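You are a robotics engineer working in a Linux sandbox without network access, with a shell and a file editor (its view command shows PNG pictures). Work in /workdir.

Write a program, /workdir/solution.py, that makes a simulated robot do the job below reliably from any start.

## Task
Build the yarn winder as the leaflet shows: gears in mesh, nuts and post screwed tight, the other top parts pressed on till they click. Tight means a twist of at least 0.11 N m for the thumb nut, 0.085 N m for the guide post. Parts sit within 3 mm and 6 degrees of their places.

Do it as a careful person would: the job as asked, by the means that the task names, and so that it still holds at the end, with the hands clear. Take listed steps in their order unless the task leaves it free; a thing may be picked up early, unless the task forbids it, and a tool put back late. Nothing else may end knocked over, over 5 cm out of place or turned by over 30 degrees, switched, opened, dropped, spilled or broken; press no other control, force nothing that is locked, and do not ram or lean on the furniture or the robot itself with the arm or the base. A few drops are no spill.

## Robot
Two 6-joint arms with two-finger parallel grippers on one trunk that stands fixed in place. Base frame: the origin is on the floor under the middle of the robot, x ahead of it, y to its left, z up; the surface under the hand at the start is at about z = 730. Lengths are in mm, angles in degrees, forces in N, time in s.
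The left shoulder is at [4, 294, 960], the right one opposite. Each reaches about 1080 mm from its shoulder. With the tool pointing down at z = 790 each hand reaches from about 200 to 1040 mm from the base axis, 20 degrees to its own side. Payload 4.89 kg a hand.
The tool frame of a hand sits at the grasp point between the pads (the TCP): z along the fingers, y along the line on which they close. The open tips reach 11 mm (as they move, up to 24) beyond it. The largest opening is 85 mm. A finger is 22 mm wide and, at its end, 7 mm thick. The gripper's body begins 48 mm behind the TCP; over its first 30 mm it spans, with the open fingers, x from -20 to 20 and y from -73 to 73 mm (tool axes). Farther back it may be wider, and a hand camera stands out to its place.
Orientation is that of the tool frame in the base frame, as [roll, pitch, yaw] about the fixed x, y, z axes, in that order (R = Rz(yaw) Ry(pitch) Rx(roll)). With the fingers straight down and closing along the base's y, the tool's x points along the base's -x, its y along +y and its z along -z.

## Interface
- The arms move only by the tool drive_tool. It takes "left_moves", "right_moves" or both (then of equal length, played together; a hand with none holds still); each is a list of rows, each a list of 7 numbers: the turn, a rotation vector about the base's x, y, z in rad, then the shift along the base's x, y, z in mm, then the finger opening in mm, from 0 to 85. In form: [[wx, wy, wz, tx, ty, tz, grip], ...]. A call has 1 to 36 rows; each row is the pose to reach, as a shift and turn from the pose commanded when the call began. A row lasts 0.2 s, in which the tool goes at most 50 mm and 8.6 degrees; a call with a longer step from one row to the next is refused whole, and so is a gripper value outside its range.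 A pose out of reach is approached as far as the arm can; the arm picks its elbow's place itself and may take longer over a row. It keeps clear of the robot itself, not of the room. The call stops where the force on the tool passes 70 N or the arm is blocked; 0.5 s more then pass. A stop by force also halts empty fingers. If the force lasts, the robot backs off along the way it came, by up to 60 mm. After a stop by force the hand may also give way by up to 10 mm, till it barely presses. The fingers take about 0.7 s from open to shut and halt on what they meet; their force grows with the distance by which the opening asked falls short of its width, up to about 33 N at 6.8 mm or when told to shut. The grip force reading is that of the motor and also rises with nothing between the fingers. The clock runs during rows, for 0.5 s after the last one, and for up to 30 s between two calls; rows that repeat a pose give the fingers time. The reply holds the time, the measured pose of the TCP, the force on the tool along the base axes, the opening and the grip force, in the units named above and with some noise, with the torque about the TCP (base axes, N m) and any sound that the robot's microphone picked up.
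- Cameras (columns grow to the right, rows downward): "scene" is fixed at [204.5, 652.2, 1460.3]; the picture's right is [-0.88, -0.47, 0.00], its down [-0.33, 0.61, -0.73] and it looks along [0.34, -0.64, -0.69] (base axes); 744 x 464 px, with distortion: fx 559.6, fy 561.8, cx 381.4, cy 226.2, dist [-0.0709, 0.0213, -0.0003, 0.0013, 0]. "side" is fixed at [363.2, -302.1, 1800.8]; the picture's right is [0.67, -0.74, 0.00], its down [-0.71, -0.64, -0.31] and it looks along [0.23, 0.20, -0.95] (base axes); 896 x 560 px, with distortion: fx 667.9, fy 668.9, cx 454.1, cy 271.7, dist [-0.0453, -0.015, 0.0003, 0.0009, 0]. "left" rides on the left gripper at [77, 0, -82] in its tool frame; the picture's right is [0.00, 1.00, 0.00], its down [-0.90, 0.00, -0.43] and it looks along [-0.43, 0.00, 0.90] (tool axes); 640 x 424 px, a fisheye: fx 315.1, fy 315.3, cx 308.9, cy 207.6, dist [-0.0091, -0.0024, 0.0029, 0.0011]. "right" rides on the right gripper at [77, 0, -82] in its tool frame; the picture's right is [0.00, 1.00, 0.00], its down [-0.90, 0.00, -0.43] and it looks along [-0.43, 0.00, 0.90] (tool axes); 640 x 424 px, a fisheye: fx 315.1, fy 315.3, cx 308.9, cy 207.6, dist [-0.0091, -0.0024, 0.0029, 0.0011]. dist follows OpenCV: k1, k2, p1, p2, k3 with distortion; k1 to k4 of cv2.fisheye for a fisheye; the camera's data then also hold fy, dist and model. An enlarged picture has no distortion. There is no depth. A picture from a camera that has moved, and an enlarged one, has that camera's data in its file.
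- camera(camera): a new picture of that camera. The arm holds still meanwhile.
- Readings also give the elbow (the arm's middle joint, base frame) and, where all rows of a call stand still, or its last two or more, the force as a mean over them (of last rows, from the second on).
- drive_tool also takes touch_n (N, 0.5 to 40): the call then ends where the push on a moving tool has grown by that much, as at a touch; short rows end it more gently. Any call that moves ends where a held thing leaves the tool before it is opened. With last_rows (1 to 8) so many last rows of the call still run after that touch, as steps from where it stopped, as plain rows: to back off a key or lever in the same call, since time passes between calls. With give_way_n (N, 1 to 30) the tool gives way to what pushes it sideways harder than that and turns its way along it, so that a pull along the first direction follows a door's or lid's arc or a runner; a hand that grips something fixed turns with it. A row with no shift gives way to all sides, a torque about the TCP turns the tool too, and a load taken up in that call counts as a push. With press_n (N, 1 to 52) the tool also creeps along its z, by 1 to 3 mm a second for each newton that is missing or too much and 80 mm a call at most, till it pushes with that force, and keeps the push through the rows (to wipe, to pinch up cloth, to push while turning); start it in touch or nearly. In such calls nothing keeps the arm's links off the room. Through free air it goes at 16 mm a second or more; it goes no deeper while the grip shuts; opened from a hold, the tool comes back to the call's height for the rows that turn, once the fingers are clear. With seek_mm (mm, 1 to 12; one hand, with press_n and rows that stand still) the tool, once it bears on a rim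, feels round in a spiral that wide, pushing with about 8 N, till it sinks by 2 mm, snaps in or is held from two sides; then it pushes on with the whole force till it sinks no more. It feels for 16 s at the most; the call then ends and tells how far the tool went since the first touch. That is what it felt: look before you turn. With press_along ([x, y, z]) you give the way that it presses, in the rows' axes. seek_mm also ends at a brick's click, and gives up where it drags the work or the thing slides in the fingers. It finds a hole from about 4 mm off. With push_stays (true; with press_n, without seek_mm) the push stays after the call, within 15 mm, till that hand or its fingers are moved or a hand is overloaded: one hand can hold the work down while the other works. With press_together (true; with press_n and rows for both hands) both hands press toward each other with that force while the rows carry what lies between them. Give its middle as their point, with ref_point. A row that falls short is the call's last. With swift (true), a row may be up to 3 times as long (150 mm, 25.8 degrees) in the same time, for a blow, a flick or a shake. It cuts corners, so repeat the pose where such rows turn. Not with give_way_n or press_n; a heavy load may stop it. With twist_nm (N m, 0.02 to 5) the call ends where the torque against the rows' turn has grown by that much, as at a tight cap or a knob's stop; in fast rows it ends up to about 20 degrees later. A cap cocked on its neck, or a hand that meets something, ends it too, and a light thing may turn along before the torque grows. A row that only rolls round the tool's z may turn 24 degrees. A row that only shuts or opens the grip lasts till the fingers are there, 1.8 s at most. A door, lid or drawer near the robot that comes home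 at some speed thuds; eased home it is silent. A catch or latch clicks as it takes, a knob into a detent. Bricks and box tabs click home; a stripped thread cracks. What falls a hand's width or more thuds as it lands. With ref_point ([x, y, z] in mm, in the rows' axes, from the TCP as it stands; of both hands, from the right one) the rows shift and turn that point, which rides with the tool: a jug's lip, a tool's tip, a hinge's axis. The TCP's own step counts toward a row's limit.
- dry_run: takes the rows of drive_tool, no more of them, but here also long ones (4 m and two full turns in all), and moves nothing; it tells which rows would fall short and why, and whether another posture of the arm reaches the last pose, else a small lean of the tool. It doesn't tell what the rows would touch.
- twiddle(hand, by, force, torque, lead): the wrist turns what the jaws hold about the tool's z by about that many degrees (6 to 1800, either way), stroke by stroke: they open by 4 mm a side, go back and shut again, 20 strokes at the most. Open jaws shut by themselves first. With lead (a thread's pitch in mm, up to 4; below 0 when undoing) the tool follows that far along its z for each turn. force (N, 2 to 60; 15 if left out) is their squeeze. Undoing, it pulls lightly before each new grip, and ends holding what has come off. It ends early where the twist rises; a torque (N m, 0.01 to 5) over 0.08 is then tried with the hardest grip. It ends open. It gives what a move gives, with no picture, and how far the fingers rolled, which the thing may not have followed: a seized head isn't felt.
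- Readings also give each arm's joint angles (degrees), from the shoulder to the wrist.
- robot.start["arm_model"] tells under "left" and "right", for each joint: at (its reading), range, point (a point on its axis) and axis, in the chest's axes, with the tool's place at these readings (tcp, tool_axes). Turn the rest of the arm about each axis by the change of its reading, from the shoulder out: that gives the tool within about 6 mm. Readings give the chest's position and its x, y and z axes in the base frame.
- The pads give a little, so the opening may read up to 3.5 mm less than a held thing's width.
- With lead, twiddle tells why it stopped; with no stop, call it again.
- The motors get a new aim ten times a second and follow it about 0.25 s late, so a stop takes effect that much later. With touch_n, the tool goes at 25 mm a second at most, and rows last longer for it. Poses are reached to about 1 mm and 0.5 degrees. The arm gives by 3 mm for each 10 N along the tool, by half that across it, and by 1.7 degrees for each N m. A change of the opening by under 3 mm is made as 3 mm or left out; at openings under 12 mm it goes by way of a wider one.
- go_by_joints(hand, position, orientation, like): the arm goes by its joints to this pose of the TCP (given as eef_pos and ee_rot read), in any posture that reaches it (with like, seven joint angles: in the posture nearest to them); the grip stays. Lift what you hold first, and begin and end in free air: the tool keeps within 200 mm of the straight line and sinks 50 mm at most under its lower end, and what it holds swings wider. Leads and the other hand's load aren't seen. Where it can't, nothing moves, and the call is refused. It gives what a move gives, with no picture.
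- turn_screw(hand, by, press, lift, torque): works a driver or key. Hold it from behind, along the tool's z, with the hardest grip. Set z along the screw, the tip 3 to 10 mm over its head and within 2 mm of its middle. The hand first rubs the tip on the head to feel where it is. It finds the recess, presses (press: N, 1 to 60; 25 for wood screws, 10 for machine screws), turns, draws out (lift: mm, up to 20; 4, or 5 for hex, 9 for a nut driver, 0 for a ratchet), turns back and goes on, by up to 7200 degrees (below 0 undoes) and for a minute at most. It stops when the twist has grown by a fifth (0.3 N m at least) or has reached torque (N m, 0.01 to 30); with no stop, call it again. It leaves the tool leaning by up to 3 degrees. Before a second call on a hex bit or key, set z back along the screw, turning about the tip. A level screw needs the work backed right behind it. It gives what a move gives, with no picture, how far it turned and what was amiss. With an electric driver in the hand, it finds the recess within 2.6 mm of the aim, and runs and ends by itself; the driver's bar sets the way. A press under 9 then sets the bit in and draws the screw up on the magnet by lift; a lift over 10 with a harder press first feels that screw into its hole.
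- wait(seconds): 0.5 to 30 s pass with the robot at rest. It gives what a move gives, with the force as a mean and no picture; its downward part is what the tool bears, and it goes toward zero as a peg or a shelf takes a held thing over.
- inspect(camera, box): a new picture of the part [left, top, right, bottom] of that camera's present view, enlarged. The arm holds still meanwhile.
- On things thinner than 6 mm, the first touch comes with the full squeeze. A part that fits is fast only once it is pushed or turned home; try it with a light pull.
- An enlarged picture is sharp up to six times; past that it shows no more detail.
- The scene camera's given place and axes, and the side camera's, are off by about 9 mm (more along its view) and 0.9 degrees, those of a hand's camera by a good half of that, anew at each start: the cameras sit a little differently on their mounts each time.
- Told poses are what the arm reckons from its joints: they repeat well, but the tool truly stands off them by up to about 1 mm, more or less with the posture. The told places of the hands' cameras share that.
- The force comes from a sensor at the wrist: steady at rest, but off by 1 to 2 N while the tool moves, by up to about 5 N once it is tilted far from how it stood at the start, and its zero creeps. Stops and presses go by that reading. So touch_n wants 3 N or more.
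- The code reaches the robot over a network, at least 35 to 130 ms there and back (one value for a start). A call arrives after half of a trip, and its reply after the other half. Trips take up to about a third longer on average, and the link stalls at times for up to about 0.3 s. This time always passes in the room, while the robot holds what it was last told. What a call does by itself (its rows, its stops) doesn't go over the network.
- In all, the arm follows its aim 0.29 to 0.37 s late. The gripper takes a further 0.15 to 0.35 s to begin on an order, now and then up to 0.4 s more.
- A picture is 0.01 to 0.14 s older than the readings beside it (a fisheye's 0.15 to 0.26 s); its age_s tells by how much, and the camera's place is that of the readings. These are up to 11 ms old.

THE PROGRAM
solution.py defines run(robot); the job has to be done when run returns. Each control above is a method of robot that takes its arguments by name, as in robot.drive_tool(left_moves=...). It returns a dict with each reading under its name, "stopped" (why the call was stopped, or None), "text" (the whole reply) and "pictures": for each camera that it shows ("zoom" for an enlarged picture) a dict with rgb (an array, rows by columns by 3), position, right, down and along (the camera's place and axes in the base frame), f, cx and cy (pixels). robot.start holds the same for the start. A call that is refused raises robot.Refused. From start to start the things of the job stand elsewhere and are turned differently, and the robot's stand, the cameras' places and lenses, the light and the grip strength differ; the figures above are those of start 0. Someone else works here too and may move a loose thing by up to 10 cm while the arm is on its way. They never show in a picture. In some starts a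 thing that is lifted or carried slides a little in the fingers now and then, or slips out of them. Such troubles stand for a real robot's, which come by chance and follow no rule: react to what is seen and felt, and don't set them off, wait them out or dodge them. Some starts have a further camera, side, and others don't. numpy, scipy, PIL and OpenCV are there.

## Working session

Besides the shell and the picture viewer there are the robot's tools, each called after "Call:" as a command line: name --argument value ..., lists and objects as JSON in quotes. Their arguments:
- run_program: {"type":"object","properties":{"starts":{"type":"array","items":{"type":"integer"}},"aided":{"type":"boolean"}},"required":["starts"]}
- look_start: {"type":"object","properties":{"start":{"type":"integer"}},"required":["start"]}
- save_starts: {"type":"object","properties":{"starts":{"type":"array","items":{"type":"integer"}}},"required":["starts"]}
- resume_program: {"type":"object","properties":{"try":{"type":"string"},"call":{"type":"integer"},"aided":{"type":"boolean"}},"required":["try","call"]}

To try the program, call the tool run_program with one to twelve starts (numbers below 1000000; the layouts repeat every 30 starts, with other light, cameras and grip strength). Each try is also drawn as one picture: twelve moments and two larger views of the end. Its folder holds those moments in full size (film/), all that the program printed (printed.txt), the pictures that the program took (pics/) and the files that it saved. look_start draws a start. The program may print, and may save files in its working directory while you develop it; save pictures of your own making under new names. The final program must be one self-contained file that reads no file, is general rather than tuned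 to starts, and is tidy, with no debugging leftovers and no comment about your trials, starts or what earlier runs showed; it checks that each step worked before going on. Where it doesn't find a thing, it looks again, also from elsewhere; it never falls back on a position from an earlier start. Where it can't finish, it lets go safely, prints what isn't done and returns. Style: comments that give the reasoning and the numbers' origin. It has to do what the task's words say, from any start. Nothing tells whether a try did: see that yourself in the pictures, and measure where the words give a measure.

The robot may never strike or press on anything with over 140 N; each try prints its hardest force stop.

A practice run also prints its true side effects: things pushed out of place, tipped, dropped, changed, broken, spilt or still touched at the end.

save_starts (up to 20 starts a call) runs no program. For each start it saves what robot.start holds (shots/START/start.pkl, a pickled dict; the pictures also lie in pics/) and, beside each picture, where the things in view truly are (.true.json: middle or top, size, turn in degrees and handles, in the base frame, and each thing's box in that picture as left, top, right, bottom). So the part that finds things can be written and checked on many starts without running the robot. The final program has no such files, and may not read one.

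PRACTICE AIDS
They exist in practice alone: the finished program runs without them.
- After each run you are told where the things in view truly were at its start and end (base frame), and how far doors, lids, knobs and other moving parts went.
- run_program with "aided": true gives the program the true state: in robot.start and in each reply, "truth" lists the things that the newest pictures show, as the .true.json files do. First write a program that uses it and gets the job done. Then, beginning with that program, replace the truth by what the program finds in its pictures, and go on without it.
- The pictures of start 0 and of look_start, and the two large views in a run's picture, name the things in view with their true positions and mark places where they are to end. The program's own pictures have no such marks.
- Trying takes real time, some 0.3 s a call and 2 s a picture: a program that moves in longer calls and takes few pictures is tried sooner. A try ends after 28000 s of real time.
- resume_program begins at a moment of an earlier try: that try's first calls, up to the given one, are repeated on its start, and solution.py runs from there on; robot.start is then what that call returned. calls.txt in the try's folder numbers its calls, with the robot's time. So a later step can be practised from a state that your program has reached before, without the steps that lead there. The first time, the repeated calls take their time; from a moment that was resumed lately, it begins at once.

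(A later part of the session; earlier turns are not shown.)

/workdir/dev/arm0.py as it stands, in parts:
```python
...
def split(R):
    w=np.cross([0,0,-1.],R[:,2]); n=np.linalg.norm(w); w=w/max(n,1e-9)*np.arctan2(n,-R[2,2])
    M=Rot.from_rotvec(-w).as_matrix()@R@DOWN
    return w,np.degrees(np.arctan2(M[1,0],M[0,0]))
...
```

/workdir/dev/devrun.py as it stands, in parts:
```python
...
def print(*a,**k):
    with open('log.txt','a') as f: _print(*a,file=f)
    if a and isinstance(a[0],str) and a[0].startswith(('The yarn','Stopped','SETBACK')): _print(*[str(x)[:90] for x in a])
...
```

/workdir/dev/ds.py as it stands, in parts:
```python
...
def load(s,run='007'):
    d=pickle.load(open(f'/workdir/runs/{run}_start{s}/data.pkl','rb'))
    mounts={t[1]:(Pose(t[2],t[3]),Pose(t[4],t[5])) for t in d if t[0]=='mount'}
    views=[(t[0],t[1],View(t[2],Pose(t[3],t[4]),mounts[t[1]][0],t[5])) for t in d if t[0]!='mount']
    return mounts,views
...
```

View /workdir/runs/042_start111/film.png

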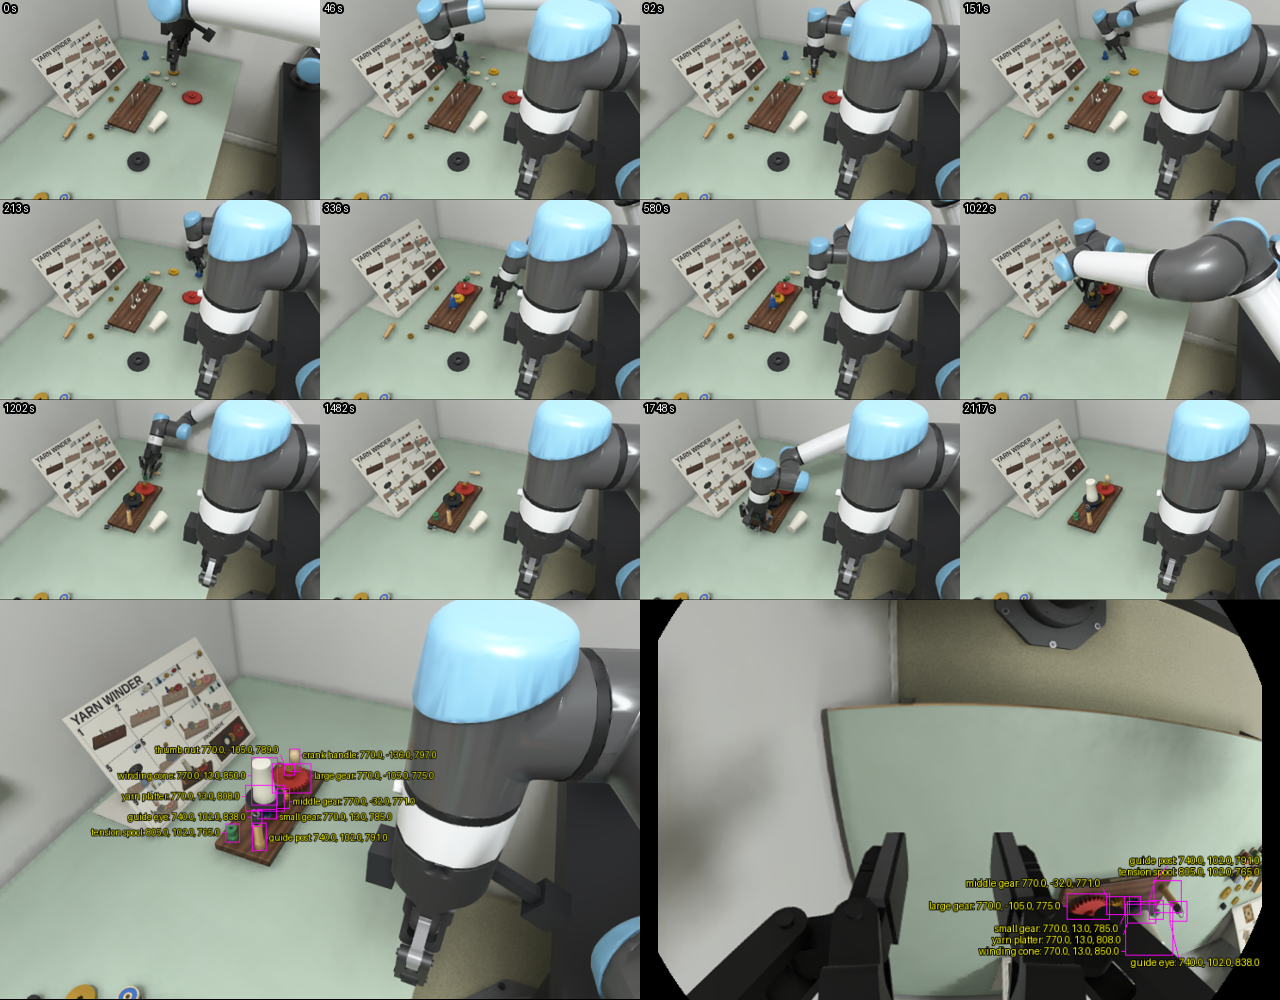

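View /workdir/runs/042_start121/film.png

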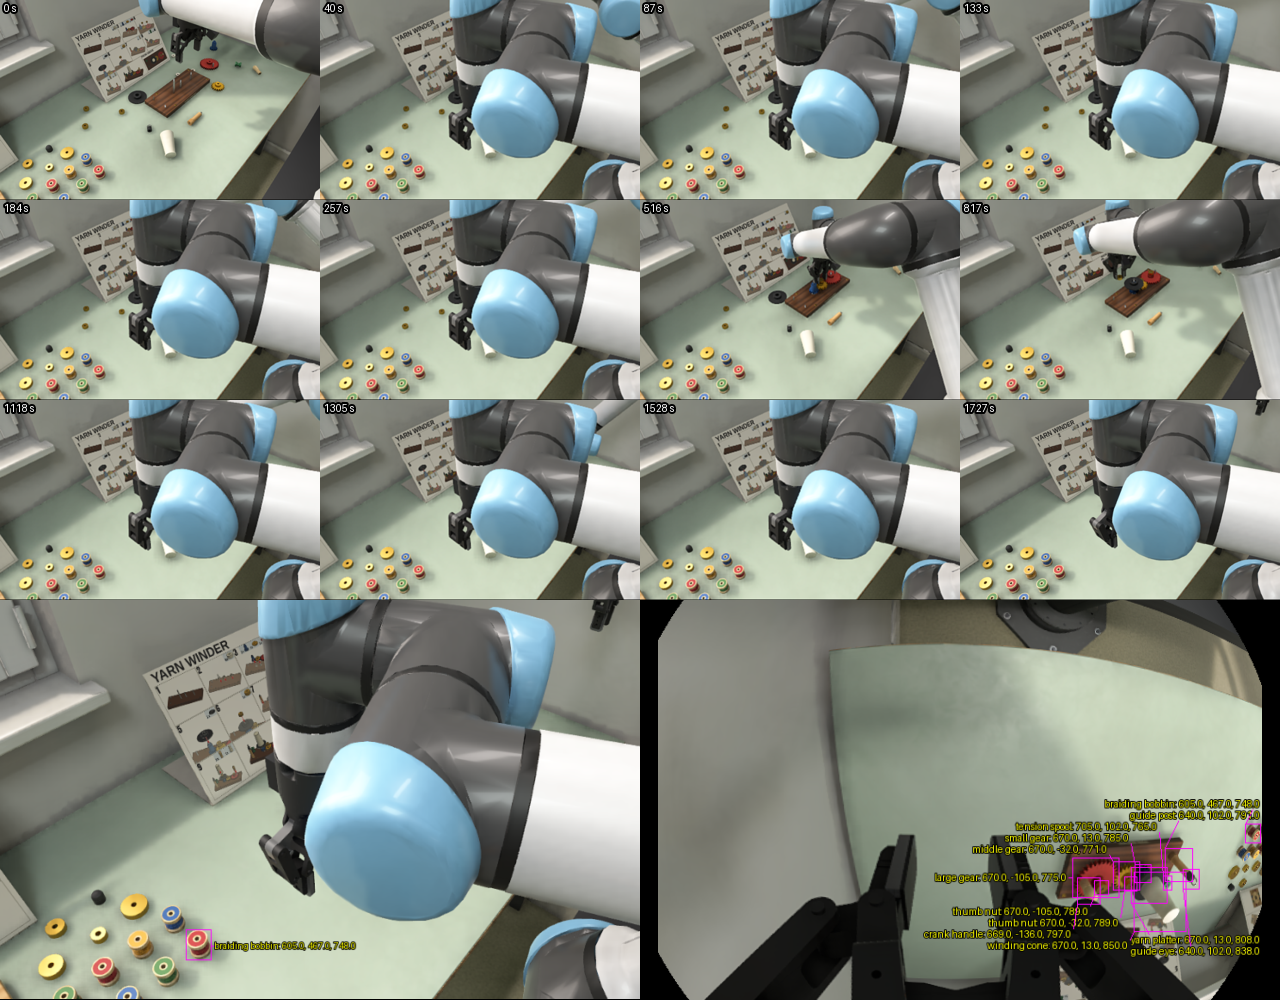

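```bash
cd /workdir && awk '{$1="";$2="";$3="";print}' runs/042_start*/calls.txt | sort | uniq -c | sort -rn | head -20; ls runs/042_start111/pics | head; ls runs/042_start111/pics | wc -l; grep -n -E "^class |^def |^    def " solution.py | head -150
```

```text
   5481    drive_tool
   1672    inspect
    180    twiddle
    100    camera
000_left.json
000_left.png
000_right.json
000_right.png
000_scene.json
000_scene.png
000_side.json
000_side.png
001_left.json
001_left.png
426
35:def spin(vector):
40:def turn(axis, degrees):
44:def unit(v):
48:def heading(v):
52:def bearing(degrees):
56:def wrap(degrees, period=360.0):
60:def angle_between(a, b):
64:def swing(a, b):
69:class Pose:
72:    def __init__(self, p, R=None):
76:    def __matmul__(self, other):
81:    def __add__(self, shift):
84:    def inv(self):
87:    def turned(self, R, about=None):
92:    def apart(self, other):
95:    def askew(self, other):
100:    def axis(self):
104:def block(pose, low, high, rounded=0.0):
110:def column(pose, radius, low, high):
114:def behind(points, eye, blocks, margin):
133:def fingertip(opening):
141:def circle(radius, height, spacing):
148:def line(a, b, spacing):
154:def joined(curves):
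158:class Turned:
164:    def __init__(self, profile, rims, spacing=1.5, extra=()):
171:    def radius_at(self, height):
174:    def blocks(self, points, eye):
180:    def contour(self, eye):
196:def moved(curve, pose):
200:class Gear(Turned):
203:    def __init__(self, teeth, hub, rims, extra=()):
212:    def contour(self, eye):
218:class Eye(Turned):
222:    def __init__(self, profile, rims, height, ring, wire):
226:    def contour(self, eye):
234:class Plate:
237:    def __init__(self, curves):
240:    def contour(self, _eye):
244:def polygon(corners, spacing):
248:class Kind:
257:    def __init__(self, name, shape, colour, grip, side=None, rest=None, even=False, count=1):
276:    def lies(self, pose):
344:def log_colour(rgb):
350:def sample(image, uv):
357:class View:
360:    def __init__(self, picture, tool, mount, opening):
369:    def project(self, points):
381:    def ray(self, uv):
391:    def on_plane(self, uv, height):
396:    def px_per_mm(self, point):
400:    def shows(self, points, margin=1.0):
412:    def contour(self, shape, pose, hidden=()):
425:def search(view, shape, poses, reach, grain=1.0, hidden=(), up=Z):
459:def refine(view, shape, pose, freedom, reach=1.5, hidden=()):
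467:    def posed(amounts):
504:def motions(shifts=(), turns=()):
517:def robot_body(side):
526:def posture(side, tool):
554:def hand_balls(opening):
575:def placed(pose, balls):
579:def distances(balls, blocks):
593:def clearance(balls, blocks):
597:def lean_and_yaw(R):
602:def upright(R):
607:def glide(side, start, end, shift, degrees):
626:class Setback(Exception):
630:class Failure(Exception):
634:class Arm:
635:    def __init__(self, robot, name):
647:    def read(self, reply):
656:    def call(self, control, **arguments):
663:    def table(self):
667:    def force(self):
671:    def emptied(self):
675:    def height_over(self, goal):
679:    def drive(self, poses, **options):
685:    def move(self, *goals, step=45.0, settle=1, **options):
706:    def jaws(self, opening):
710:    def shut_on(self, width):
718:    def look(self, point=None, radius=None):
733:def aimed(point, distance, yaw, pitch=0.0):
747:def top_view(view, height, reach=420, grain=2.0):
756:def clipped(colour):
761:def table_colour(colour):
769:def find_base(view):
786:def solve_mount(views, base):
790:    def unpack(v):
793:    def misses(v):
842:def find_leaflet(view, base):
855:def table_edge(views, base, outward, hidden):
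869:class Spot:
872:    def __init__(self, view, points, colours):
879:def mismatch(colour, kind):
888:def off_table(contrast, slack):
895:def find_spots(view, table, hidden, rear, kind=None, grain=2.0):
920:def rolled(pose, span, count):
925:def centred(kind, middle, R):
929:def resting(kind, point, lying, step):
940:def settled(kind, pose, point):
948:def propose(spot, table, kinds, hidden, crowded):
968:def likeness(view, kind, pose, hidden):
990:def find_crank(view, pose, step):
992:    def rating(pin):
1000:def fit_resting(view, kind, point, reach, hidden):
1027:def fit_held(view, kind, pose):
1033:    def fitted(poses):
1053:def fit_mounted(view, kind, seated, rise, hidden):
1064:def colour_hull(views, kind, low, high, hidden):
1081:def borne_out(views, kind, pose, hidden):
1088:def triangulate(views, kind, pose, reach, hidden):
1099:def fit_perched(views, kind, low, high, hidden):
1101:    def rating(pose):
1123:def flipped(kind, pose):
1128:def twins(kind, pose, step):
1133:class Thing:
1139:    def __init__(self, kind, pose):
1143:    def middle(self):
1147:    def upright(self):
1151:    def lying(self):
1154:    def balls(self):
1158:    def blocks(self):
1164:    def sunk_in(self, blocks):
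1173:class Bench:
1176:    def __init__(self, base, leaflet, right, near):
1197:    def fixed(self):
1202:    def known(self, *apart):
1206:    def obstacles(self, *apart):
1209:    def loose(self, kind):
1212:    def missing(self, kind):
1215:    def add(self, thing):
1219:    def spots(self, views, kind=None):
1225:    def match(self, views, spots, kinds, crowded=False):
1243:    def take_stock(self, views):
1253:    def strike(self, views):
1260:    def start_over(self, views):
1289:class Grasp:
1294:    def __init__(self, kind, pose, way, slack, table):
1340:    def hover(self):
1344:class Planner:
1347:    def __init__(self, bench, arm, *apart):
1353:    def gap(self, tool, opening, load=None):
1369:    def cost(self, poses, opening):
1380:    def grasps(self, kind, pose, ways):
1394:    def setting_down(self, grasp, pose):
1404:    def detours(self, start, goal):
1415:    def explore(self, start, goal, free):
1433:    def route(self, start, goal, opening, load=None):
1452:    def free_places(self, near):
1465:def ways_to_hold(thing, purpose):
```

```bash
cd /workdir && sed -n 1465,1830p solution.py
```

```text
def ways_to_hold(thing, purpose):
    """Lists of ways to "mount", "stand", "lay" or just "shift" a part, the plain ones first."""
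    kind = thing.kind
    if not thing.lying:
        # No finger may come down on the crank pin or on the eye's ring.
        turns = [about for about in range(0, 360, 15) if kind not in (LARGE, EYE)
                 or abs(wrap(about - 90 * (kind is EYE), 180)) <= 45]
        if purpose != "shift":
            return [[Way(about, 58 if purpose == "lay" else 0) for about in turns]]
        # The usual hold takes only a nut's top 6 mm, too little where its height is unsure.
        return [[Way(*way, deep=kind is NUT) for way in itertools.product(turns, (0, 14, -14, 26, -26, 38), shifts)]
                for shifts in ([0], [-5, 5])]
    if purpose == "stand":
        # The hand leans 32 degrees to the part's top end and ends 58 degrees the other way, camera
        # uppermost: that shares the quarter turn so that neither camera nor body meets the table.
        return [[Way(180, 58)]]

    def ways(rolls, shifts, endwise=False):
        return [Way(about + roll, sign * pitch, sign * shift, endwise) for about, sign in ((180, 1), (0, -1))
                for roll in rolls for pitch in (90, 76, 104, 62, 118, 50, 130) for shift in shifts]

    ends = kind.side - np.array([3, kind.height - 5])
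    return [ways([0], [0]), ways([11, -11, 20, -20], [0]) + ways([0, 11, -11], [*ends, *-ends])
            + (ways([0, 8, -8], [0, -5, 5], True) if kind.height < 83 else [])]


# ---------------------------------------------------------------------------------------------
# The job
# ---------------------------------------------------------------------------------------------
class Step:
    """One part's place on the base; heights are those of its underside over the base's top.

    seat: where it is home. entry: where it meets its pin, by default that pin's tip.
    rest: how far over the seat its thread or catch stops it. short: how far over it the hand stops.
    yaw: its turn, where that matters. torque: for a screwed part. click: for a pressed one."""

    def __init__(self, kind, pin, seat, entry=None, rest=0, short=0, yaw=0, torque=None, click=False):
        self.kind, self.pin, self.place = kind, pin, np.r_[PINS[pin][:2], seat]
        self.length = (entry or PINS[pin][2]) - seat        # of its way down the pin
        self.rest, self.short, self.yaw, self.torque, self.click = rest + short, short, yaw, torque, click
        self.name = f"{kind.name} on the {pin}"

    def poses(self, base):
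        """All the poses of the part that are right."""
        return twins(self.kind, base @ Pose(self.place, turn(Z, self.yaw)), 15)


# The leaflet's steps in its order. It shows the crank pointing outward, which puts a tooth of the
# large gear on the line of the axles; the middle gear then needs a gap there, and the small a tooth.
# The seats follow from the parts' heights and from the shoulders on the axles.
STEPS = [Step(SPACER, "right axle", 0), Step(SPACER, "middle axle", 0),
         Step(SPACER, "tall axle", 0, short=9),         # the palm would meet the axle's tip
         Step(SMALL, "tall axle", 10, yaw=-90), Step(MIDDLE, "middle axle", 10, yaw=-80),
         Step(LARGE, "right axle", 10, yaw=-90),
         Step(NUT, "middle axle", 33.3, rest=6, torque=0.11), Step(NUT, "right axle", 33.3, rest=6, torque=0.11),
         Step(PLATTER, "tall axle", 50, rest=2, click=True),
         Step(NUT, "tall axle", 67.5, rest=6, torque=0.11),
         Step(POST, "front stud", 0, rest=4, torque=0.085),
         Step(SPOOL, "rear pin", 0, rest=3, click=True),
         Step(EYE, "front stud", 71, 81, rest=3, yaw=90, click=True),
         Step(CONE, "tall axle", 54, 80, rest=3, click=True),
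         Step(HANDLE, "crank pin", 20, rest=3, click=True)]

# Where the survey's pictures are taken from: the tool's place in the base's frame, and its pitch.
STATIONS = {"left": [(-190, 50, 15), (-190, 310, 15), (60, 340, 0)],
            "right": [(-190, -260, 15), (60, -280, 0), (60, 10, 0)]}
SEATED = 1.8        # the hand knows a held part's height this well
PITCH = 1.0         # of the M6 threads
ATTEMPTS = 12       # setbacks that one step may meet before the job is given up
UNREADABLE = ValueError, IndexError, cv2.error      # what a fit raises if a picture shows too little


class Builder:
    def __init__(self, robot):
        self.arms = [Arm(robot, "left"), Arm(robot, "right")]
        self.bench = None
        self.lost = []          # parts that have gone from where they were last known
        self.setbacks = 0       # in the present step

    @property
    def spread(self):
        """How far the places to look from are varied, once a second attempt has failed too."""
        return float(np.clip(25 * (self.setbacks - 1), 0, 80))

    def other(self, arm):
        return self.arms[arm is self.arms[0]]

    def planner(self, arm, *apart):
        return Planner(self.bench, arm, *apart, arm.held)

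    # -- Moving ---------------------------------------------------------------------------------
    def park(self, arm):
        if arm.tool.apart(arm.park) > 5:
            self.travel(arm, arm.park)

    def may_go(self, arm, pose):
        return self.planner(arm).gap(pose, 85) > 10 if self.bench else posture(arm.side, pose)

    def travel(self, arm, goal):
        """Move the hand to a pose by a free way. Before the survey all poses lie high over the table."""
        corners = [goal]
        if self.bench:
            load = placed(arm.hold, Thing(arm.held.kind, Pose([0, 0, 0])).balls()) if arm.held else None
            corners = self.planner(arm).route(arm.tool, goal, arm.opening, load)
        if corners is None:
            raise Setback("there is no free way for the hand")
        # A part is carried at half speed, 11 cm/s, so that it won't roll far if it slips.
        if arm.move(*corners, step=22 if arm.held else 45):
            raise Setback(f"the hand was stopped on its way: {arm.reply['stopped']}")

    def go(self, arm, goal):
        """Only one arm works at a time, so the two can't meet."""
        self.park(self.other(arm))
        self.travel(arm, goal)

    def effort(self, arm, pose):
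        """What it costs to get there, and after setbacks a random share, so that other ways get tried."""
        effort = arm.tool.apart(pose) / 1000 + arm.tool.askew(pose) / 10
        return effort + CHANCE.uniform(0, self.spread / 40)

    # -- Getting to know the bench --------------------------------------------------------------
    def elsewhere(self):
        """A shift for a place to look from: aside, back or up, never toward the leaflet."""
        x, y, z = CHANCE.uniform(-1, 1, 3) * self.spread
        return np.array([-abs(x), y, abs(z) / 2])

    def find_winder(self):
        """The base's rough pose, from where the left hand is or else from places along the table."""
        arm = self.arms[0]
        for y in (None, -100, 100, -250, 250)[self.spread > 0:]:
            if y is not None:
                self.go(arm, Pose([520, y, 1080] + self.elsewhere(), turn(Y, 15) @ DOWN))
            base = find_base(arm.look())
            if base:
                return base
        raise Setback("the winder's base isn't to be seen")

    def views_of_base(self, arm, base):
        """Close pictures of the base from all sides; a place out of reach is drawn toward the shoulder."""
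        centre, views = base @ [-15, 10, 0], []
        inward = unit((SHOULDER * [1, arm.side, 1] - centre) * [1, 1, 0])
        for yaw, pitch, distance, shift in CALIBRATION:
            aim = centre + shift * Y + self.elsewhere() / 2
            poses = [aimed(aim + back * inward, distance, yaw, pitch) for back in (0, 40, 80, 120)]
            for pose in [pose for pose in poses if self.may_go(arm, pose)][:1]:
                self.go(arm, pose)
                views.append(arm.look(centre, 175))
        return views

    def calibrate(self, arm, base):
        """Find where an arm's camera truly sits, and the base as that arm reckons it."""
        views = self.views_of_base(arm, base)
        mount, base, scatter, count = solve_mount(views, base)
        # The views show up to 32 screws; near half of them must agree, to half a mm.
        if scatter > 0.5 or count < 14:
            raise Setback(f"the {arm.name} camera's pictures of the base don't agree")
        arm.mount, arm.base = mount, base

    def overview(self, arm):
        """Pictures of this arm's half of the table, from 290 mm over the base."""
        views = []
        for x, y, pitch in STATIONS[arm.name]:
            place = arm.base @ [x, y, 290] + self.elsewhere()
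            poses = [Pose(place - back * X, turn(Y, pitch - back / 10) @ DOWN) for back in (0, 50, 100, 150)]
            for pose in [pose for pose in poses if self.may_go(arm, pose)][:1]:
                self.go(arm, pose)
                views.append(arm.look())
        return views

    def survey(self):
        """Calibrate both cameras on the base, and find the leaflet, the table's edges and the parts."""
        base, views = self.find_winder(), []
        for arm in self.arms:
            if arm.base is None:
                self.calibrate(arm, base)
            views += self.overview(arm)
        base = self.arms[0].base
        leaflet = find_leaflet(views[-1], base) or find_leaflet(views[0], base)
        if leaflet is None:
            raise Setback("the leaflet isn't to be seen")
        unbounded = Bench(base, leaflet, 2000, 2000)
        edges = [table_edge(views, base, way, unbounded.room[:3] + unbounded.winder) for way in (-Y, -X)]
        self.bench = Bench(base, leaflet, *edges)
        self.bench.start_over(views)

    def viewpoint(self, point, distance, earlier=()):
        """Bring an open hand to where its camera looks down on a point, well aside of the `earlier` views."""
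        options, screens = [], self.bench.room + self.bench.fixed()
        for arm in self.arms:
            planner = self.planner(arm)
            for yaw, pitch in itertools.product(range(-150, 181, 30), (20, 5, -10, -22)):
                pose = aimed(point, distance, yaw, pitch)
                eye = pose @ CAMERA
                fresh = all(eye.apart(view.cam) > distance / 2.5 for view in earlier)
                if fresh and not behind(point[None] + 5 * Z, eye.p, screens, 8)[0]:
                    cost = planner.cost([pose], 85) + abs(pitch - 20) / 25 + self.effort(arm, pose)
                    options.append((cost, arm, pose))
        cost, arm, pose = min(options, key=lambda item: item[0], default=(np.inf, None, None))
        if cost == np.inf:
            raise Setback("there is no place to look from")
        self.go(arm, pose)
        if arm.asked < 85:
            arm.jaws(85)
        return arm

    def lose(self, thing, why):
        """Strike a part from the stock, so that it will be looked for."""
        self.bench.things.remove(thing)
        self.lost.append(thing)
        raise Setback(f"the {thing.kind.name} {why}")

    def locate(self, arm, thing):
        """Measure a loose part from where the hand is."""
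        if thing.perched:
            return
        kind, before = thing.kind, thing.pose
        view = arm.look(thing.middle, max(kind.radius, kind.height / 2) + 24)
        hidden = self.bench.fixed() + self.bench.room
        score, pose = fit_resting(view, kind, np.r_[thing.middle[:2], arm.table], 14, hidden)
        if kind.even and pose.axis @ before.axis < 0:
            pose = flipped(kind, pose)
        # A faint fit will do where it only confirms what an earlier look has shown.
        same = pose.apart(before) < 5 and angle_between(pose.axis, before.axis) < 8
        if score < (0.2 if same else 0.3):
            self.lose(thing, "isn't where it was")
        thing.pose = min(twins(kind, pose, 1), key=before.askew)
        change, sight = thing.middle - before @ kind.shape.middle, unit(thing.middle - view.cam.p) * [1, 1, 0]
        if thing.lying and np.linalg.norm(change) < 5:
            # The more a view slants, the less it tells of distance: there the earlier look stands.
            thing.pose = thing.pose + -(change @ sight) * sight

    def find_perched(self, views, kind, low, high):
        """Look in these views for a part that may rest anywhere in the box from low to high."""
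        bench = self.bench
        bench.strike(views)
        score, pose = fit_perched(views, kind, low, high, bench.winder + bench.pins + bench.known() + bench.room)
        if score > 0.3:
            # Taken a little too high, it keeps the fingertips off what it rests on.
            thing = Thing(kind, pose + 1.5 * Z)
            flat = settled(kind, pose, np.r_[thing.middle[:2], bench.table])
            thing.perched = clearance(thing.balls(), bench.fixed()) < 6 or flat.apart(pose) > 3 \
                or angle_between(flat.axis, pose.axis) > 7
            thing.pose = thing.pose if thing.perched else flat
            bench.add(thing)
        bench.take_stock(views)

    def look_for(self, kind, near):
        """Find a part again: round the place where it was, all over the table, and on the winder."""
        bench, examined = self.bench, []
        # What is lost again and again where it seems to lie may not lie flat.
        clues = [near] if self.setbacks in range(3, ATTEMPTS, 2) else []

        def note_clues(views):
            spots = [spot for spot in bench.spots(views, kind) if spot.size.min() > kind.radius
                     and spot.frame.apart(bench.base) < KIT_REACH + 100] if bench.missing(kind) else []
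            clues.extend(spot.frame.p for spot in sorted(spots, key=lambda spot: mismatch(spot.colour, kind)))

        def nearby():
            with contextlib.suppress(Setback):
                views = [self.viewpoint(np.r_[near[:2], bench.table + 110], 240).look()]
                bench.strike(views)
                bench.take_stock(views)
                note_clues(views)

        def all_over():
            views = [view for arm in self.arms for view in self.overview(arm)]
            bench.start_over(views)
            note_clues(views)

        def by_clue():
            """Go round the best place that shows the part's colour but no part at rest."""
            places = [np.r_[clue[:2], bench.table] for clue in clues]
            for place in [p for p in places if all(np.linalg.norm(p - other) > 40 for other in examined)][:1]:
                examined.append(place)
                views = []
                with contextlib.suppress(Setback):
                    while len(views) < 4:
                        views.append(self.viewpoint(place + 15 * Z, 220, views).look(place + 15 * Z, 110))
                if len(views) > 1:
                    self.find_perched(views, kind, place + [-50, -50, 4], place + [50, 50, 80])

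        def on_winder():
            arm = self.arms[(self.setbacks + (near[1] > bench.base.p[1])) % 2]
            low, high = np.array([[*BASE_LOW - 40, -16], [*BASE_HIGH + 40, 110]]) + arm.base.p
            self.find_perched(self.views_of_base(arm, arm.base), kind, low, high)

        for arm in self.arms:
            arm.jaws(85)
        looks = [by_clue, nearby, by_clue, all_over, by_clue, by_clue]
        over_winder = clearance(np.r_[near[:2], bench.table, 0][None], bench.winder) < 40
        for look in [on_winder] + looks if over_winder else looks + [on_winder]:
            # A part that the dropped one has struck aside is looked for too, lest the hand meet it.
            if any(map(bench.missing, KINDS if look is all_over else [kind])):
                look()

    # -- Choosing what to do with a part --------------------------------------------------------
    def seating(self, planner, step, hold, width):
        """The cheapest (cost, pose of the part) in which a hand that holds it so can seat it."""
        options = []
        for pose in step.poses(planner.arm.base):
            tool = pose @ hold.inv()
            key = round(heading(tool.R[:, 0]) / 3)
            if key not in planner.known:
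                rises = np.linspace(step.short, step.length + 8, 4)
                planner.known[key] = planner.cost([tool + rise * Z for rise in rises], width + 10)
            options.append((planner.known[key], pose))
        return min(options, key=lambda item: item[0])

    def plan_mount(self, thing, step):
        """(cost, arm, grasp, pose) to put an upright part straight on its place, or None."""
        options = []
        for arm in self.arms:
            planner = self.planner(arm, thing)
            for cost, grasp in planner.grasps(thing.kind, thing.pose, ways_to_hold(thing, "mount")[0]):
                more, pose = self.seating(planner, step, grasp.hold, grasp.width)
                turning = grasp.tool.askew(pose @ grasp.hold.inv()) / 10
                options.append((cost + more + turning + self.effort(arm, grasp.hover), arm, grasp, pose))
        return min((o for o in options if o[0] < np.inf), key=lambda item: item[0], default=None)

    def moves(self, thing, purpose):
        """One by one, the cheaper first: (cost, arm, grasp, pose) to set a part down elsewhere."""
        def unturned(grasp, place):
            tipped = thing.pose.turned(turn(grasp.tool.R[:, 1], -90 if purpose == "lay" else 0))
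            return Pose(place) if purpose == "stand" else settled(thing.kind, tipped, place)

        ends = [thing.pose]
        if purpose == "stand" and thing.kind.even and not thing.tried:
            ends.append(flipped(thing.kind, thing.pose))
        for ways in ways_to_hold(thing, purpose):
            options = []
            for arm, pose in itertools.product(self.arms, ends):
                planner = self.planner(arm, thing)
                options += [(cost + 3 * (grasp.tool.axis[2] + 1) + self.effort(arm, grasp.hover), planner, grasp)
                            for cost, grasp in planner.grasps(thing.kind, pose, ways)]
            for cost, planner, grasp in sorted(options, key=lambda item: item[0])[:6]:
                for place in planner.free_places((thing.middle + self.bench.base.p) / 2)[:12]:
                    targets = [unturned(grasp, place).turned(turn(Z, yaw), place) for yaw in range(0, 360, 20)]
                    rated = [(planner.setting_down(grasp, target), target) for target in targets]
                    for more, target in sorted(rated, key=lambda item: item[0])[:8]:
                        if more < 6:
                            yield cost + more, planner.arm, grasp, target

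    def plan(self, thing, step):
        """The next move that brings a part nearer to its place: its purpose, arm, grasp and goal.

        An upright part is mounted, a lying one is first stood up on the table, and one that stands
        on its head is first laid down. If it can't be taken for that, it is shifted to a better place."""
        patience = itertools.count(400, -1)         # trial plans; each takes up to a second

        def move_then(purpose, onward):
            """The first move that a cheap `onward` plan can follow, or else the best of a dozen."""
            now, tight = thing.pose, []
            for move in self.moves(thing, purpose):
                thing.pose = move[-1]
                plan, thing.pose = next(patience) > 0 and onward(), now
                if plan and plan[0] < 7:            # dearer plans have little room
                    return move
                tight += [(plan[0], move)] if plan else []
                if len(tight) == 12:
                    break
            return min(tight, key=lambda item: item[0])[1] if tight else None

        def mount():
            return self.plan_mount(thing, step)

        def stand():
```

```bash
cd /workdir && sed -n 1830,2176p solution.py
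```

```text
        def stand():
            return move_then("stand", mount)

        def lay():
            return move_then("lay", stand)

        purpose, direct = ("mount", mount) if thing.upright else ("stand", stand) if thing.lying else ("lay", lay)
        plan = None if thing.perched else direct()
        if plan is None:
            purpose = "shift"
            plan = next(self.moves(thing, purpose), None) if thing.perched else move_then(purpose, direct)
        if plan is None:
            if self.spread > 50:
                # What has seemed to be in the way for so long may be a mere patch of light.
                self.bench.strangers = []
            self.lose(thing, "can't be taken where it lies")
        return purpose, *plan[1:]

    # -- Handling -------------------------------------------------------------------------------
    def approach(self, thing, step):
        """Bring a hand to just short of a part and measure the part from there; gives the plan."""
        if (thing.lying or not thing.kind.even) and not thing.perched:
            self.locate(self.viewpoint(thing.middle, 215), thing)
        for _ in range(3):
            purpose, arm, planned, goal = self.plan(thing, step)
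            thing.pose = expected = planned.tool @ planned.hold
            arm.jaws(planned.opening)
            self.go(arm, planned.hover)
            self.locate(arm, thing)
            if angle_between(thing.pose.axis, expected.axis) > 20:
                continue
            for _, grasp in self.planner(arm, thing).grasps(thing.kind, thing.pose, [planned.way]):
                if grasp.tool.apart(planned.tool) < 8 and grasp.tool.askew(planned.tool) < 0.3:
                    return purpose, arm, grasp, goal
        raise Setback(f"the {thing.kind.name} isn't seen the same way twice")

    def pick_up(self, arm, thing, grasp):
        """Take a part from just short of it; the last 30 mm go by touch, in case it has been moved."""
        if arm.asked != grasp.opening:
            arm.jaws(grasp.opening)
        arm.move(grasp.hover, grasp.tool + -30 * grasp.tool.axis, settle=0)
        if arm.move(grasp.tool, touch_n=6) and arm.tool.apart(grasp.tool) > 2.5:
            arm.move(grasp.hover)
            self.lose(thing, "has something in the fingers' way")
        reached = arm.tool
        gripped = arm.shut_on(grasp.width)
        if not gripped:
            arm.jaws(grasp.opening)
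            arm.move(grasp.hover)
            self.lose(thing, "isn't what the jaws shut on")
        # The pads centre the part between them; else it sits as it lay.
        hold = reached.inv() @ thing.pose
        arm.held, arm.hold = thing, hold + (grasp.hold.p[1] - hold.p[1]) * Y
        if thing.perched:
            arm.move(arm.tool + 60 * Z, touch_n=15)         # off any pin that it has dropped onto
        else:
            arm.move(arm.tool + 14 * Z)
        self.check_hold(arm)

    def check_hold(self, arm):
        """See how the part sits in the jaws now, as it may have slid or be gone; gives whether it is seen."""
        thing, kind = arm.held, arm.held.kind
        if arm.emptied:
            thing.pose, arm.held = arm.tool @ arm.hold, None
            self.lose(thing, "slipped from the fingers")
        view = arm.look(arm.tool @ arm.hold @ kind.shape.middle, max(kind.radius, kind.height / 2) + 14)
        pose, support = fit_held(view, kind, view.tool @ arm.hold)
        if support < 0.25:
            return False
        # Across the pads their own centring is surer than the picture.
        arm.hold = view.tool.inv() @ pose
        arm.hold = arm.hold + -(arm.hold @ kind.shape.middle)[1] * Y
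        return True

    def set_down(self, arm, goal):
        """Put the held part on the table in this pose."""
        thing = arm.held
        self.go(arm, (goal + 20 * Z) @ arm.hold.inv())
        self.check_hold(arm)
        tool = goal @ arm.hold.inv()
        arm.move(tool + 14 * Z, settle=0)
        arm.move(tool + -10 * Z, step=3, touch_n=3.5)
        thing.pose, thing.perched = goal, goal is thing.pose and thing.perched
        self.release(arm)

    def release(self, arm):
        """Open the hand and draw it back along its fingers."""
        arm.held = None
        arm.jaws(arm.width + 14)
        arm.move(arm.tool + -BACK * arm.tool.axis)

    # -- Putting together -----------------------------------------------------------------------
    def put_on(self, arm, step, goal):
        """Bring the held part over its pin and lower it as far as it goes under a light push."""
        above = goal + (step.length + 8) * Z
        self.go(arm, above @ arm.hold.inv())
        for attempt in range(3):
            if not self.check_hold(arm):
                raise Setback(f"the {step.kind.name} sits askew in the fingers")
            arm.sounds.clear()
            arm.move(above @ arm.hold.inv())
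            if self.lower(arm, step, goal, 3 + 2 * attempt):
                return
            arm.move(arm.tool + (step.length + 8 - arm.height_over(goal)) * Z, touch_n=25)
            arm.move(above @ arm.hold.inv())
        raise Setback(f"the {step.kind.name} doesn't go onto its pin")

    def lower(self, arm, step, goal, seek):
        """Lower the held part along its pin, feeling for the way where it sticks; gives whether it is down."""
        arm.move(arm.tool + (step.short - 3 - arm.height_over(goal)) * Z, step=4, touch_n=6)
        for attempt in range(3):
            left = arm.height_over(goal)
            if left < step.rest + SEATED or attempt == 2 or arm.emptied:
                break
            if isinstance(step.kind.shape, Gear) and left < 12:
                # It stands tooth on tooth: rocked by a third of a tooth each way, it drops in.
                angles = step.kind.period / 3 * np.sin(np.linspace(0, 2 * np.pi, 25))
                arm.drive([arm.tool.turned(turn(Z, a), goal.p) for a in angles], press_n=5, press_along=[0, 0, -1])
            else:
                arm.drive([arm.tool] * 2, press_n=8, press_along=[0, 0, -1], seek_mm=seek)
        return left < step.rest + SEATED and not arm.emptied

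    def centre(self, arm, step, goal, left):
        """Stand the open hand upright round a part that is on its pin, `left` over its seat."""
        width, height = step.kind.grip
        if arm.asked < width + 6:
            arm.jaws(width + 10)
        arm.move(Pose(goal @ ((left + height + fingertip(width)) * Z), upright(arm.tool.R)), touch_n=8)
        arm.hold = arm.tool.inv() @ (goal + left * Z)

    def screw(self, arm, step, goal):
        """Turn the part down till it is tight; gives whether it is. The hand ends open."""
        left = arm.height_over(goal)
        if angle_between(arm.tool.axis, -Z) > 1.5 or np.linalg.norm((arm.tool.p - goal.p)[:2]) > 1.2:
            self.centre(arm, step, goal, left)
        # From the first touch the twist rises by a hundredth of a N m for each degree, so a part
        # that only just has its twist would be loose after a nudge: it gets 2.2 times as much.
        twist, tight = 2.2 * step.torque, False
        for _ in range(8):
            reply = arm.read(arm.call("twiddle", hand=arm.name, by=1800, lead=PITCH, torque=twist))
            arm.asked = arm.opening
            # A pad that catches can feign the twist once; a part that is home gives it again.
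            before, tight = tight, "torque asked" in (reply["stopped"] or "")
            if before and tight:
                return True
            if reply["stopped"] and not tight:
                twist = max(0.85 * twist, 1.4 * step.torque)        # the pads can't hold that much
            left = max(0.0, left - PITCH * abs(reply["fingers rolled"]) / 360)
            self.centre(arm, step, goal, left)
        return False

    def press(self, arm, forces):
        """Press down with these forces in turn until the part clicks; gives whether it has."""
        for force in forces:
            if "snap" not in arm.sounds:
                arm.drive([arm.tool] * 8, press_n=force, press_along=[0, 0, -1])
        for _ in range(3):
            if arm.force[2] > 4:
                arm.move(arm.tool + 0.3 * (arm.force[2] - 2) * Z)       # ease off: the arm gives 3 mm per 10 N
        return "snap" in arm.sounds

    def push(self, arm, step, goal):
        """Press on the part's top with the fingertips, which can't slip as the pads do."""
        kind, start = step.kind, arm.tool
        arm.jaws(max(0, 2 * kind.shape.radii[-1] - 14))         # the 7 mm tips end at its rim
        top = Pose(goal @ ((kind.height + fingertip(arm.asked)) * Z), upright(arm.tool.R))
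        arm.move(top + 12 * Z)
        arm.move(top + -2 * Z, step=3, touch_n=5)
        clicked = self.press(arm, (20, 27, 34, 40))             # push fits take 30 N at the most
        arm.move(start)
        arm.jaws(kind.grip[0] + 10)
        return clicked

    def seen_height(self, arm, step, goal):
        """How far over its seat the picture shows a part on its pin; None if it isn't clear."""
        kind = step.kind
        view = arm.look(goal @ kind.shape.middle, max(kind.radius, kind.height / 2) + 16)
        pose, support = fit_mounted(view, kind, goal, min(step.length, 16), self.bench.fixed())
        return pose.p[2] - goal.p[2] if support > 0.25 else None

    def let_go(self, arm, step, goal):
        """Open the hand and lift it off the part on its pin."""
        arm.held = None
        arm.jaws(step.kind.grip[0] + 10)
        arm.move(Pose([*arm.tool.p[:2], goal.p[2] + max(step.kind.height, step.length) + 42], arm.tool.R))

    def fasten(self, arm, step, goal):
        """Screw or press the part home, let go of it, and see that it is down."""
        thing, kind = arm.held, step.kind
        # The pads begin to slip along a part at 16 to 20 N, and that would twist the eye out of line.
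        forces = (13,) if kind is EYE else (14, 19)
        for _ in range(3):
            fast = self.screw(arm, step, goal) if step.torque else not step.click or self.press(arm, forces)
            if kind is HANDLE:
                goal = self.wind_back(arm, goal)
            self.let_go(arm, step, goal)
            if step.click and not fast:
                fast = self.push(arm, step, goal)
            if kind is HANDLE:
                goal = self.seen_crank(arm, goal)
            left = self.seen_height(arm, step, goal)
            # The task allows 3 mm, which along the crank's circle are 5.6 degrees.
            astray = np.linalg.norm((goal.p - arm.base @ PINS[step.pin])[:2])
            down = (left is None or left < 3) and astray < 2
            if not (fast and down):
                self.centre(arm, step, goal, max(step.short, step.rest if left is None else left))
                if not arm.shut_on(kind.grip[0]):
                    self.let_go(arm, step, goal)
                    self.lose(thing, "isn't on its pin")
                arm.held = thing
                if not down:
                    self.lower(arm, step, goal, 2)
                    continue
                self.pull(arm, step)
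                self.let_go(arm, step, goal)
            thing.pose, thing.mounted = goal, True
            return
        self.let_go(arm, step, goal)
        thing.pose, thing.mounted = goal, True
        raise Failure(f"the {kind.name} is on its pin, but doesn't go home")

    def pull(self, arm, step):
        """Try with a light pull a part that is down but hasn't been felt to take hold."""
        thing = arm.held
        if arm.move(arm.tool + (step.length + 8) * Z, step=1.5, touch_n=6):
            return
        if thing.kind.even:
            # Its ends look alike, but the catch is in one of them: it was on its head.
            thing.pose, arm.hold, thing.tried = flipped(thing.kind, thing.pose), flipped(thing.kind, arm.hold), True
        raise Setback(f"the {thing.kind.name} doesn't take hold on its pin")

    def follow_crank(self, step):
        """The handle's step with the crank pin where it is now: work on the axles turns the gears."""
        gear = next(thing for thing in self.bench.things if thing.kind is LARGE)
        arm = self.viewpoint(gear.middle + 36 * Z, 180)
        view = arm.look(gear.middle, 62)
        gear.pose = Pose(gear.pose.p, fit_mounted(view, LARGE, find_crank(view, gear.pose, 3), 1, [])[0].R)
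        step = copy.copy(step)
        step.place = PINS["right axle"] * [1, 1, 0] + arm.base.R.T @ gear.pose.R @ CRANK + step.place[2] * Z
        return step

    def wind_back(self, arm, goal):
        """With the handle on its pin, turn the crank outward again; gives the handle's new goal."""
        axle, start = arm.base @ PINS["right axle"], arm.tool
        crank = (start @ arm.hold.p - axle) * [1, 1, 0]
        angle = wrap(heading(arm.base @ PINS["crank pin"] - axle) - heading(crank))
        if abs(angle) > 1.5:
            angles = np.r_[np.linspace(0, angle, 3 + int(abs(angle) / 6))[1:], angle]
            arm.drive([start + (turn(Z, a) @ crank - crank) for a in angles], touch_n=10)
        return goal + (arm.tool @ arm.hold.p - goal.p) * [1, 1, 0]

    def seen_crank(self, arm, goal):
        """The handle's goal as the large gear's teeth show it; the arm gives, and so reckons it 2 mm off."""
        axle = arm.base @ (PINS["right axle"] * [1, 1, 0] + 10 * Z)
        gear = Pose(axle, turn(Z, heading(goal.p - axle)))
        view = arm.look(axle + 10 * Z, 62)
        gear = fit_mounted(view, LARGE, gear, 1, Thing(HANDLE, goal).blocks())[0]
        return goal + (axle + gear.R @ CRANK - goal.p) * [1, 1, 0]

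    def screw_in_place(self, thing, step):
        """Tighten a part that has dropped onto its thread, which doesn't let it be lifted off again."""
        thing.pose = self.bench.base @ Pose(step.place + step.rest * Z)
        plan = self.plan_mount(thing, step)
        if plan is None:
            self.lose(thing, "can't be taken where it lies")
        _, arm, grasp, goal = plan
        arm.jaws(grasp.opening)
        self.go(arm, grasp.hover)
        self.centre(arm, step, goal, step.rest)
        arm.held = thing
        self.fasten(arm, step, goal)

    def mount(self, step):
        """Carry out one step of the leaflet."""
        if step.pin == "crank pin":
            step = self.follow_crank(step)
        if not self.bench.loose(step.kind):
            self.look_for(step.kind, self.bench.base.p)
        if not self.bench.loose(step.kind):
            raise Setback(f"no {step.kind.name} is to be seen")
        thing = min(self.bench.loose(step.kind), key=lambda thing: np.linalg.norm(thing.middle - self.bench.base.p))
        offset = thing.middle - self.bench.base @ (step.place + step.kind.shape.middle)
        if np.linalg.norm(offset[:2]) < 3:
            # It has dropped onto its own pin.
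            if step.torque:
                return self.screw_in_place(thing, step)
            if not step.click and offset[2] < 4:
                thing.mounted = True
                return
        for _ in range(5):
            purpose, arm, grasp, goal = self.approach(thing, step)
            self.pick_up(arm, thing, grasp)
            if purpose == "mount":
                self.put_on(arm, step, goal)
                return self.fasten(arm, step, goal)
            self.set_down(arm, goal)
        raise Setback(f"the {step.kind.name} doesn't stay standing")

    # -- Setbacks -------------------------------------------------------------------------------
    def free_hands(self):
        """Put back what a hand still holds where it was taken from."""
        for arm in self.arms:
            if arm.held:
                arm.jaws(arm.asked)
                self.check_hold(arm)
                self.set_down(arm, arm.held.pose)

    def persist(self, action, *arguments):
        """Do something; after a setback free the hands, find what is lost and try again."""
        for attempt in range(ATTEMPTS):
            self.setbacks = attempt
            try:
                self.free_hands()
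                while self.lost:
                    thing = self.lost.pop()
                    self.look_for(thing.kind, thing.middle)
                return action(*arguments)
            except (Setback, *UNREADABLE) as setback:
                reason = str(setback)
        raise Failure(reason)

    def withdraw(self):
        """Leave the hands empty and well clear of the winder."""
        with contextlib.suppress(Setback, *UNREADABLE):
            self.free_hands()
        for arm in self.arms:
            with contextlib.suppress(Setback):
                if arm.held:
                    # With no way back to its place, the part is lowered till something bears it.
                    arm.move(Pose([*arm.tool.p[:2], arm.table], arm.tool.R), step=4, touch_n=4)
                    self.release(arm)
                if self.bench:
                    self.park(arm)


def run(robot):
    builder, left = Builder(robot), list(STEPS)
    try:
        builder.persist(builder.survey)
        while left:
            builder.persist(builder.mount, left[0])
            left.pop(0)
        print("The yarn winder is built.")
    except Failure as failure:
        print(f"Stopped because {failure}. Not done: {', '.join(step.name for step in left)}.")
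    finally:
        builder.withdraw()
```

```bash
cd /workdir && ls runs/042_start111/pics | sed -n 9,40p; cat runs/042_start111/pics/004_zoom.json 2>/dev/null | head -40; for d in runs/042_start*; do echo "$d camera=$(grep -c camera $d/calls.txt) inspect=$(grep -c inspect $d/calls.txt) twiddle=$(grep -c twiddle $d/calls.txt) end=$(tail -1 $d/calls.txt)"; done
```

```text
001_left.json
001_left.png
004_zoom.json
004_zoom.png
007_zoom.json
007_zoom.png
009_zoom.json
009_zoom.png
012_zoom.json
012_zoom.png
014_zoom.json
014_zoom.png
017_zoom.json
017_zoom.png
019_zoom.json
019_zoom.png
022_zoom.json
022_zoom.png
024_left.json
024_left.png
027_left.json
027_left.png
029_left.json
029_left.png
033_zoom.json
033_zoom.png
036_zoom.json
036_zoom.png
038_zoom.json
038_zoom.png
041_zoom.json
041_zoom.png
{"position": [681.9, 93.8, 1128.1], "right": [0.0026, 1.0, -0.002], "down": [0.9956, -0.0023, 0.0938], "along": [0.0938, -0.0023, -0.9956], "f": 529.9, "cx": 582.0, "cy": 247.4, "age_s": 0.191}runs/042_start110 camera=16 inspect=138 twiddle=15 end=611 1592.4 s drive_tool
runs/042_start111 camera=8 inspect=201 twiddle=15 end=801 2117.0 s drive_tool
runs/042_start112 camera=7 inspect=138 twiddle=15 end=644 1649.9 s drive_tool
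runs/042_start113 camera=7 inspect=138 twiddle=15 end=631 1653.1 s drive_tool
runs/042_start114 camera=7 inspect=141 twiddle=15 end=655 1685.4 s drive_tool
runs/042_start115 camera=7 inspect=117 twiddle=15 end=505 1436.0 s drive_tool
runs/042_start116 camera=7 inspect=130 twiddle=15 end=596 1588.8 s drive_tool
runs/042_start117 camera=7 inspect=123 twiddle=15 end=527 1423.5 s drive_tool
runs/042_start118 camera=7 inspect=123 twiddle=15 end=557 1444.8 s drive_tool
runs/042_start119 camera=10 inspect=149 twiddle=15 end=668 1700.8 s drive_tool
runs/042_start120 camera=7 inspect=119 twiddle=15 end=537 1484.7 s drive_tool
runs/042_start121 camera=10 inspect=155 twiddle=15 end=701 1727.1 s drive_tool
```

```bash
cd /workdir && cat > /tmp/seq.py <<'EOF'
import glob, json, os, sys
import numpy as np
from PIL import Image, ImageDraw
for d in sorted(glob.glob('runs/042_start*')):
    files = sorted(glob.glob(d + '/pics/*.json'), key=lambda f: (int(os.path.basename(f).split('_')[0]), f))
    rows = []
    for f in files:
        n, cam = os.path.basename(f)[:-5].split('_', 1)
        if int(n) == 0: continue
        j = json.load(open(f))
        rows.append((int(n), cam, j['position'], j['f'], f[:-5] + '.png'))
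    s = ''
    for i, r in enumerate(rows):
        s += 'C' if r[1] != 'zoom' else ('b' if r[3] < 760 else '.')
    print(d[-3:], s)
EOF
python3 /tmp/seq.py
```

```text
110 CbbbbbbbbCbbbbbbbbCCCbbbbbbbbCCC..................C........CCCCCCC......bbbb...........bbbb......bbb..bb...........................bbb..bb....bb..........
111 CbbbbbbbbCCCbbbbbbbbCCC.C..........................bb..bbbb....................bb........bb..bb...........bbbbbbbbbbbbbbbbbbbbbbbbbbbbbbbbbbbbbbbbbbbbbbbbbbbbbbbbbbbbbbbbbbbbbbbb............bbb..bb............
112 CbbbbbbbbCCCbbbbbbbbCCC...........................bbbb............bbb.......bb..bb....................................bbb.bbb..bb................
113 CbbbbbbbbCCCbbbbbbbbCCC...........................bbbb............bb........bb..bb..bb....................................bbb..bb..bb............
114 CbbbbbbbbCCCbbbbbbbbCCC..........................bbbb....................bb........bb..bb................................bbb.bbb..bb................
115 CbbbbbbbbCCCbbbbbbbbCCC...........................bbbb............bbb.......bb..bb...................bbb..bb................
116 CbbbbbbbbCCCbbbbbbbbCCC...................bb..bbbb............bb............bb..bb................................bbb..bb....bb..........
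117 CbbbbbbbbCCCbbbbbbbbCCC..............bbbbbbbb................bbb............bb........bb..bb....................bb..bb............
118 CbbbbbbbbCCCbbbbbbbbCCC..............................bb.............bb........bb..bb...........................bbb..bb............
119 CbbbbbbbbCCCbbbbbbbbCCC..............C................bC..bb.bbbb........C...............bb........bb..bb..bb.......................bbb.bbb..bb................
120 CbbbbbbbbCCCbbbbbbbbCCC..............................bb.............bb........bb..bb........................bb..bb............
121 CbbbbbbbbCCCbbbbbbbbCCC.bbbbbbbb...............C............bbb............bb........bb..bb.......C........................C...............bb..bb..bb................
```

```bash
cd /workdir && cat > /tmp/sheet.py <<'EOF'
import glob, json, os, sys
from PIL import Image, ImageDraw
def pics(start):
    d = f'runs/042_start{start}'
    files = sorted(glob.glob(d + '/pics/*.png'), key=lambda f: (int(os.path.basename(f).split('_')[0]), f))
    return [f for f in files if not os.path.basename(f).startswith('000')]
def sheet(rows, out, w=250, h=190):
    cols = max(len(r[1]) for r in rows)
    im = Image.new('RGB', (cols * w, len(rows) * h))
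    for y, (start, idx) in enumerate(rows):
        p = pics(start)
        for x, i in enumerate(idx):
            t = Image.open(p[i]).convert('RGB'); t.thumbnail((w, h))
            ImageDraw.Draw(t).text((3, 3), f'{start} #{i} {os.path.basename(p[i])[:-4]}', fill=(255, 0, 255))
            im.paste(t, (x * w, y * h))
    im.save(out)
if __name__ == '__main__':
    ev = []
    for s in (110, 111, 119, 121):
        p = pics(s)
        cs = [i for i, f in enumerate(p) if 'zoom' not in f]
        print(s, cs)
    sheet([(110, range(46, 53)), (110, range(55, 62)), (111, range(22, 29)), (119, range(33, 40)), (119, range(51, 58)), (119, range(69, 76))], '/tmp/s1.png')
    sheet([(121, range(22, 29)), (121, range(43, 50)), (121, range(94, 101)), (121, range(119, 126)), (117, range(33, 40)), (110, range(0, 14, 2))], '/tmp/s2.png')
    sheet([(111, range(100 + 8 * k, 108 + 8 * k)) for k in range(6)], '/tmp/s3.png', 220, 170)
    sheet([(111, range(148 + 8 * k, 156 + 8 * k)) for k in range(5)], '/tmp/s4.png', 220, 170)
EOF
python3 /tmp/sheet.py
```

```text
110 [0, 9, 18, 19, 20, 29, 30, 31, 50, 59, 60, 61, 62, 63, 64, 65]
111 [0, 9, 10, 11, 20, 21, 22, 24]
119 [0, 9, 10, 11, 20, 21, 22, 37, 55, 73]
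121 [0, 9, 10, 11, 20, 21, 22, 47, 98, 123]
```

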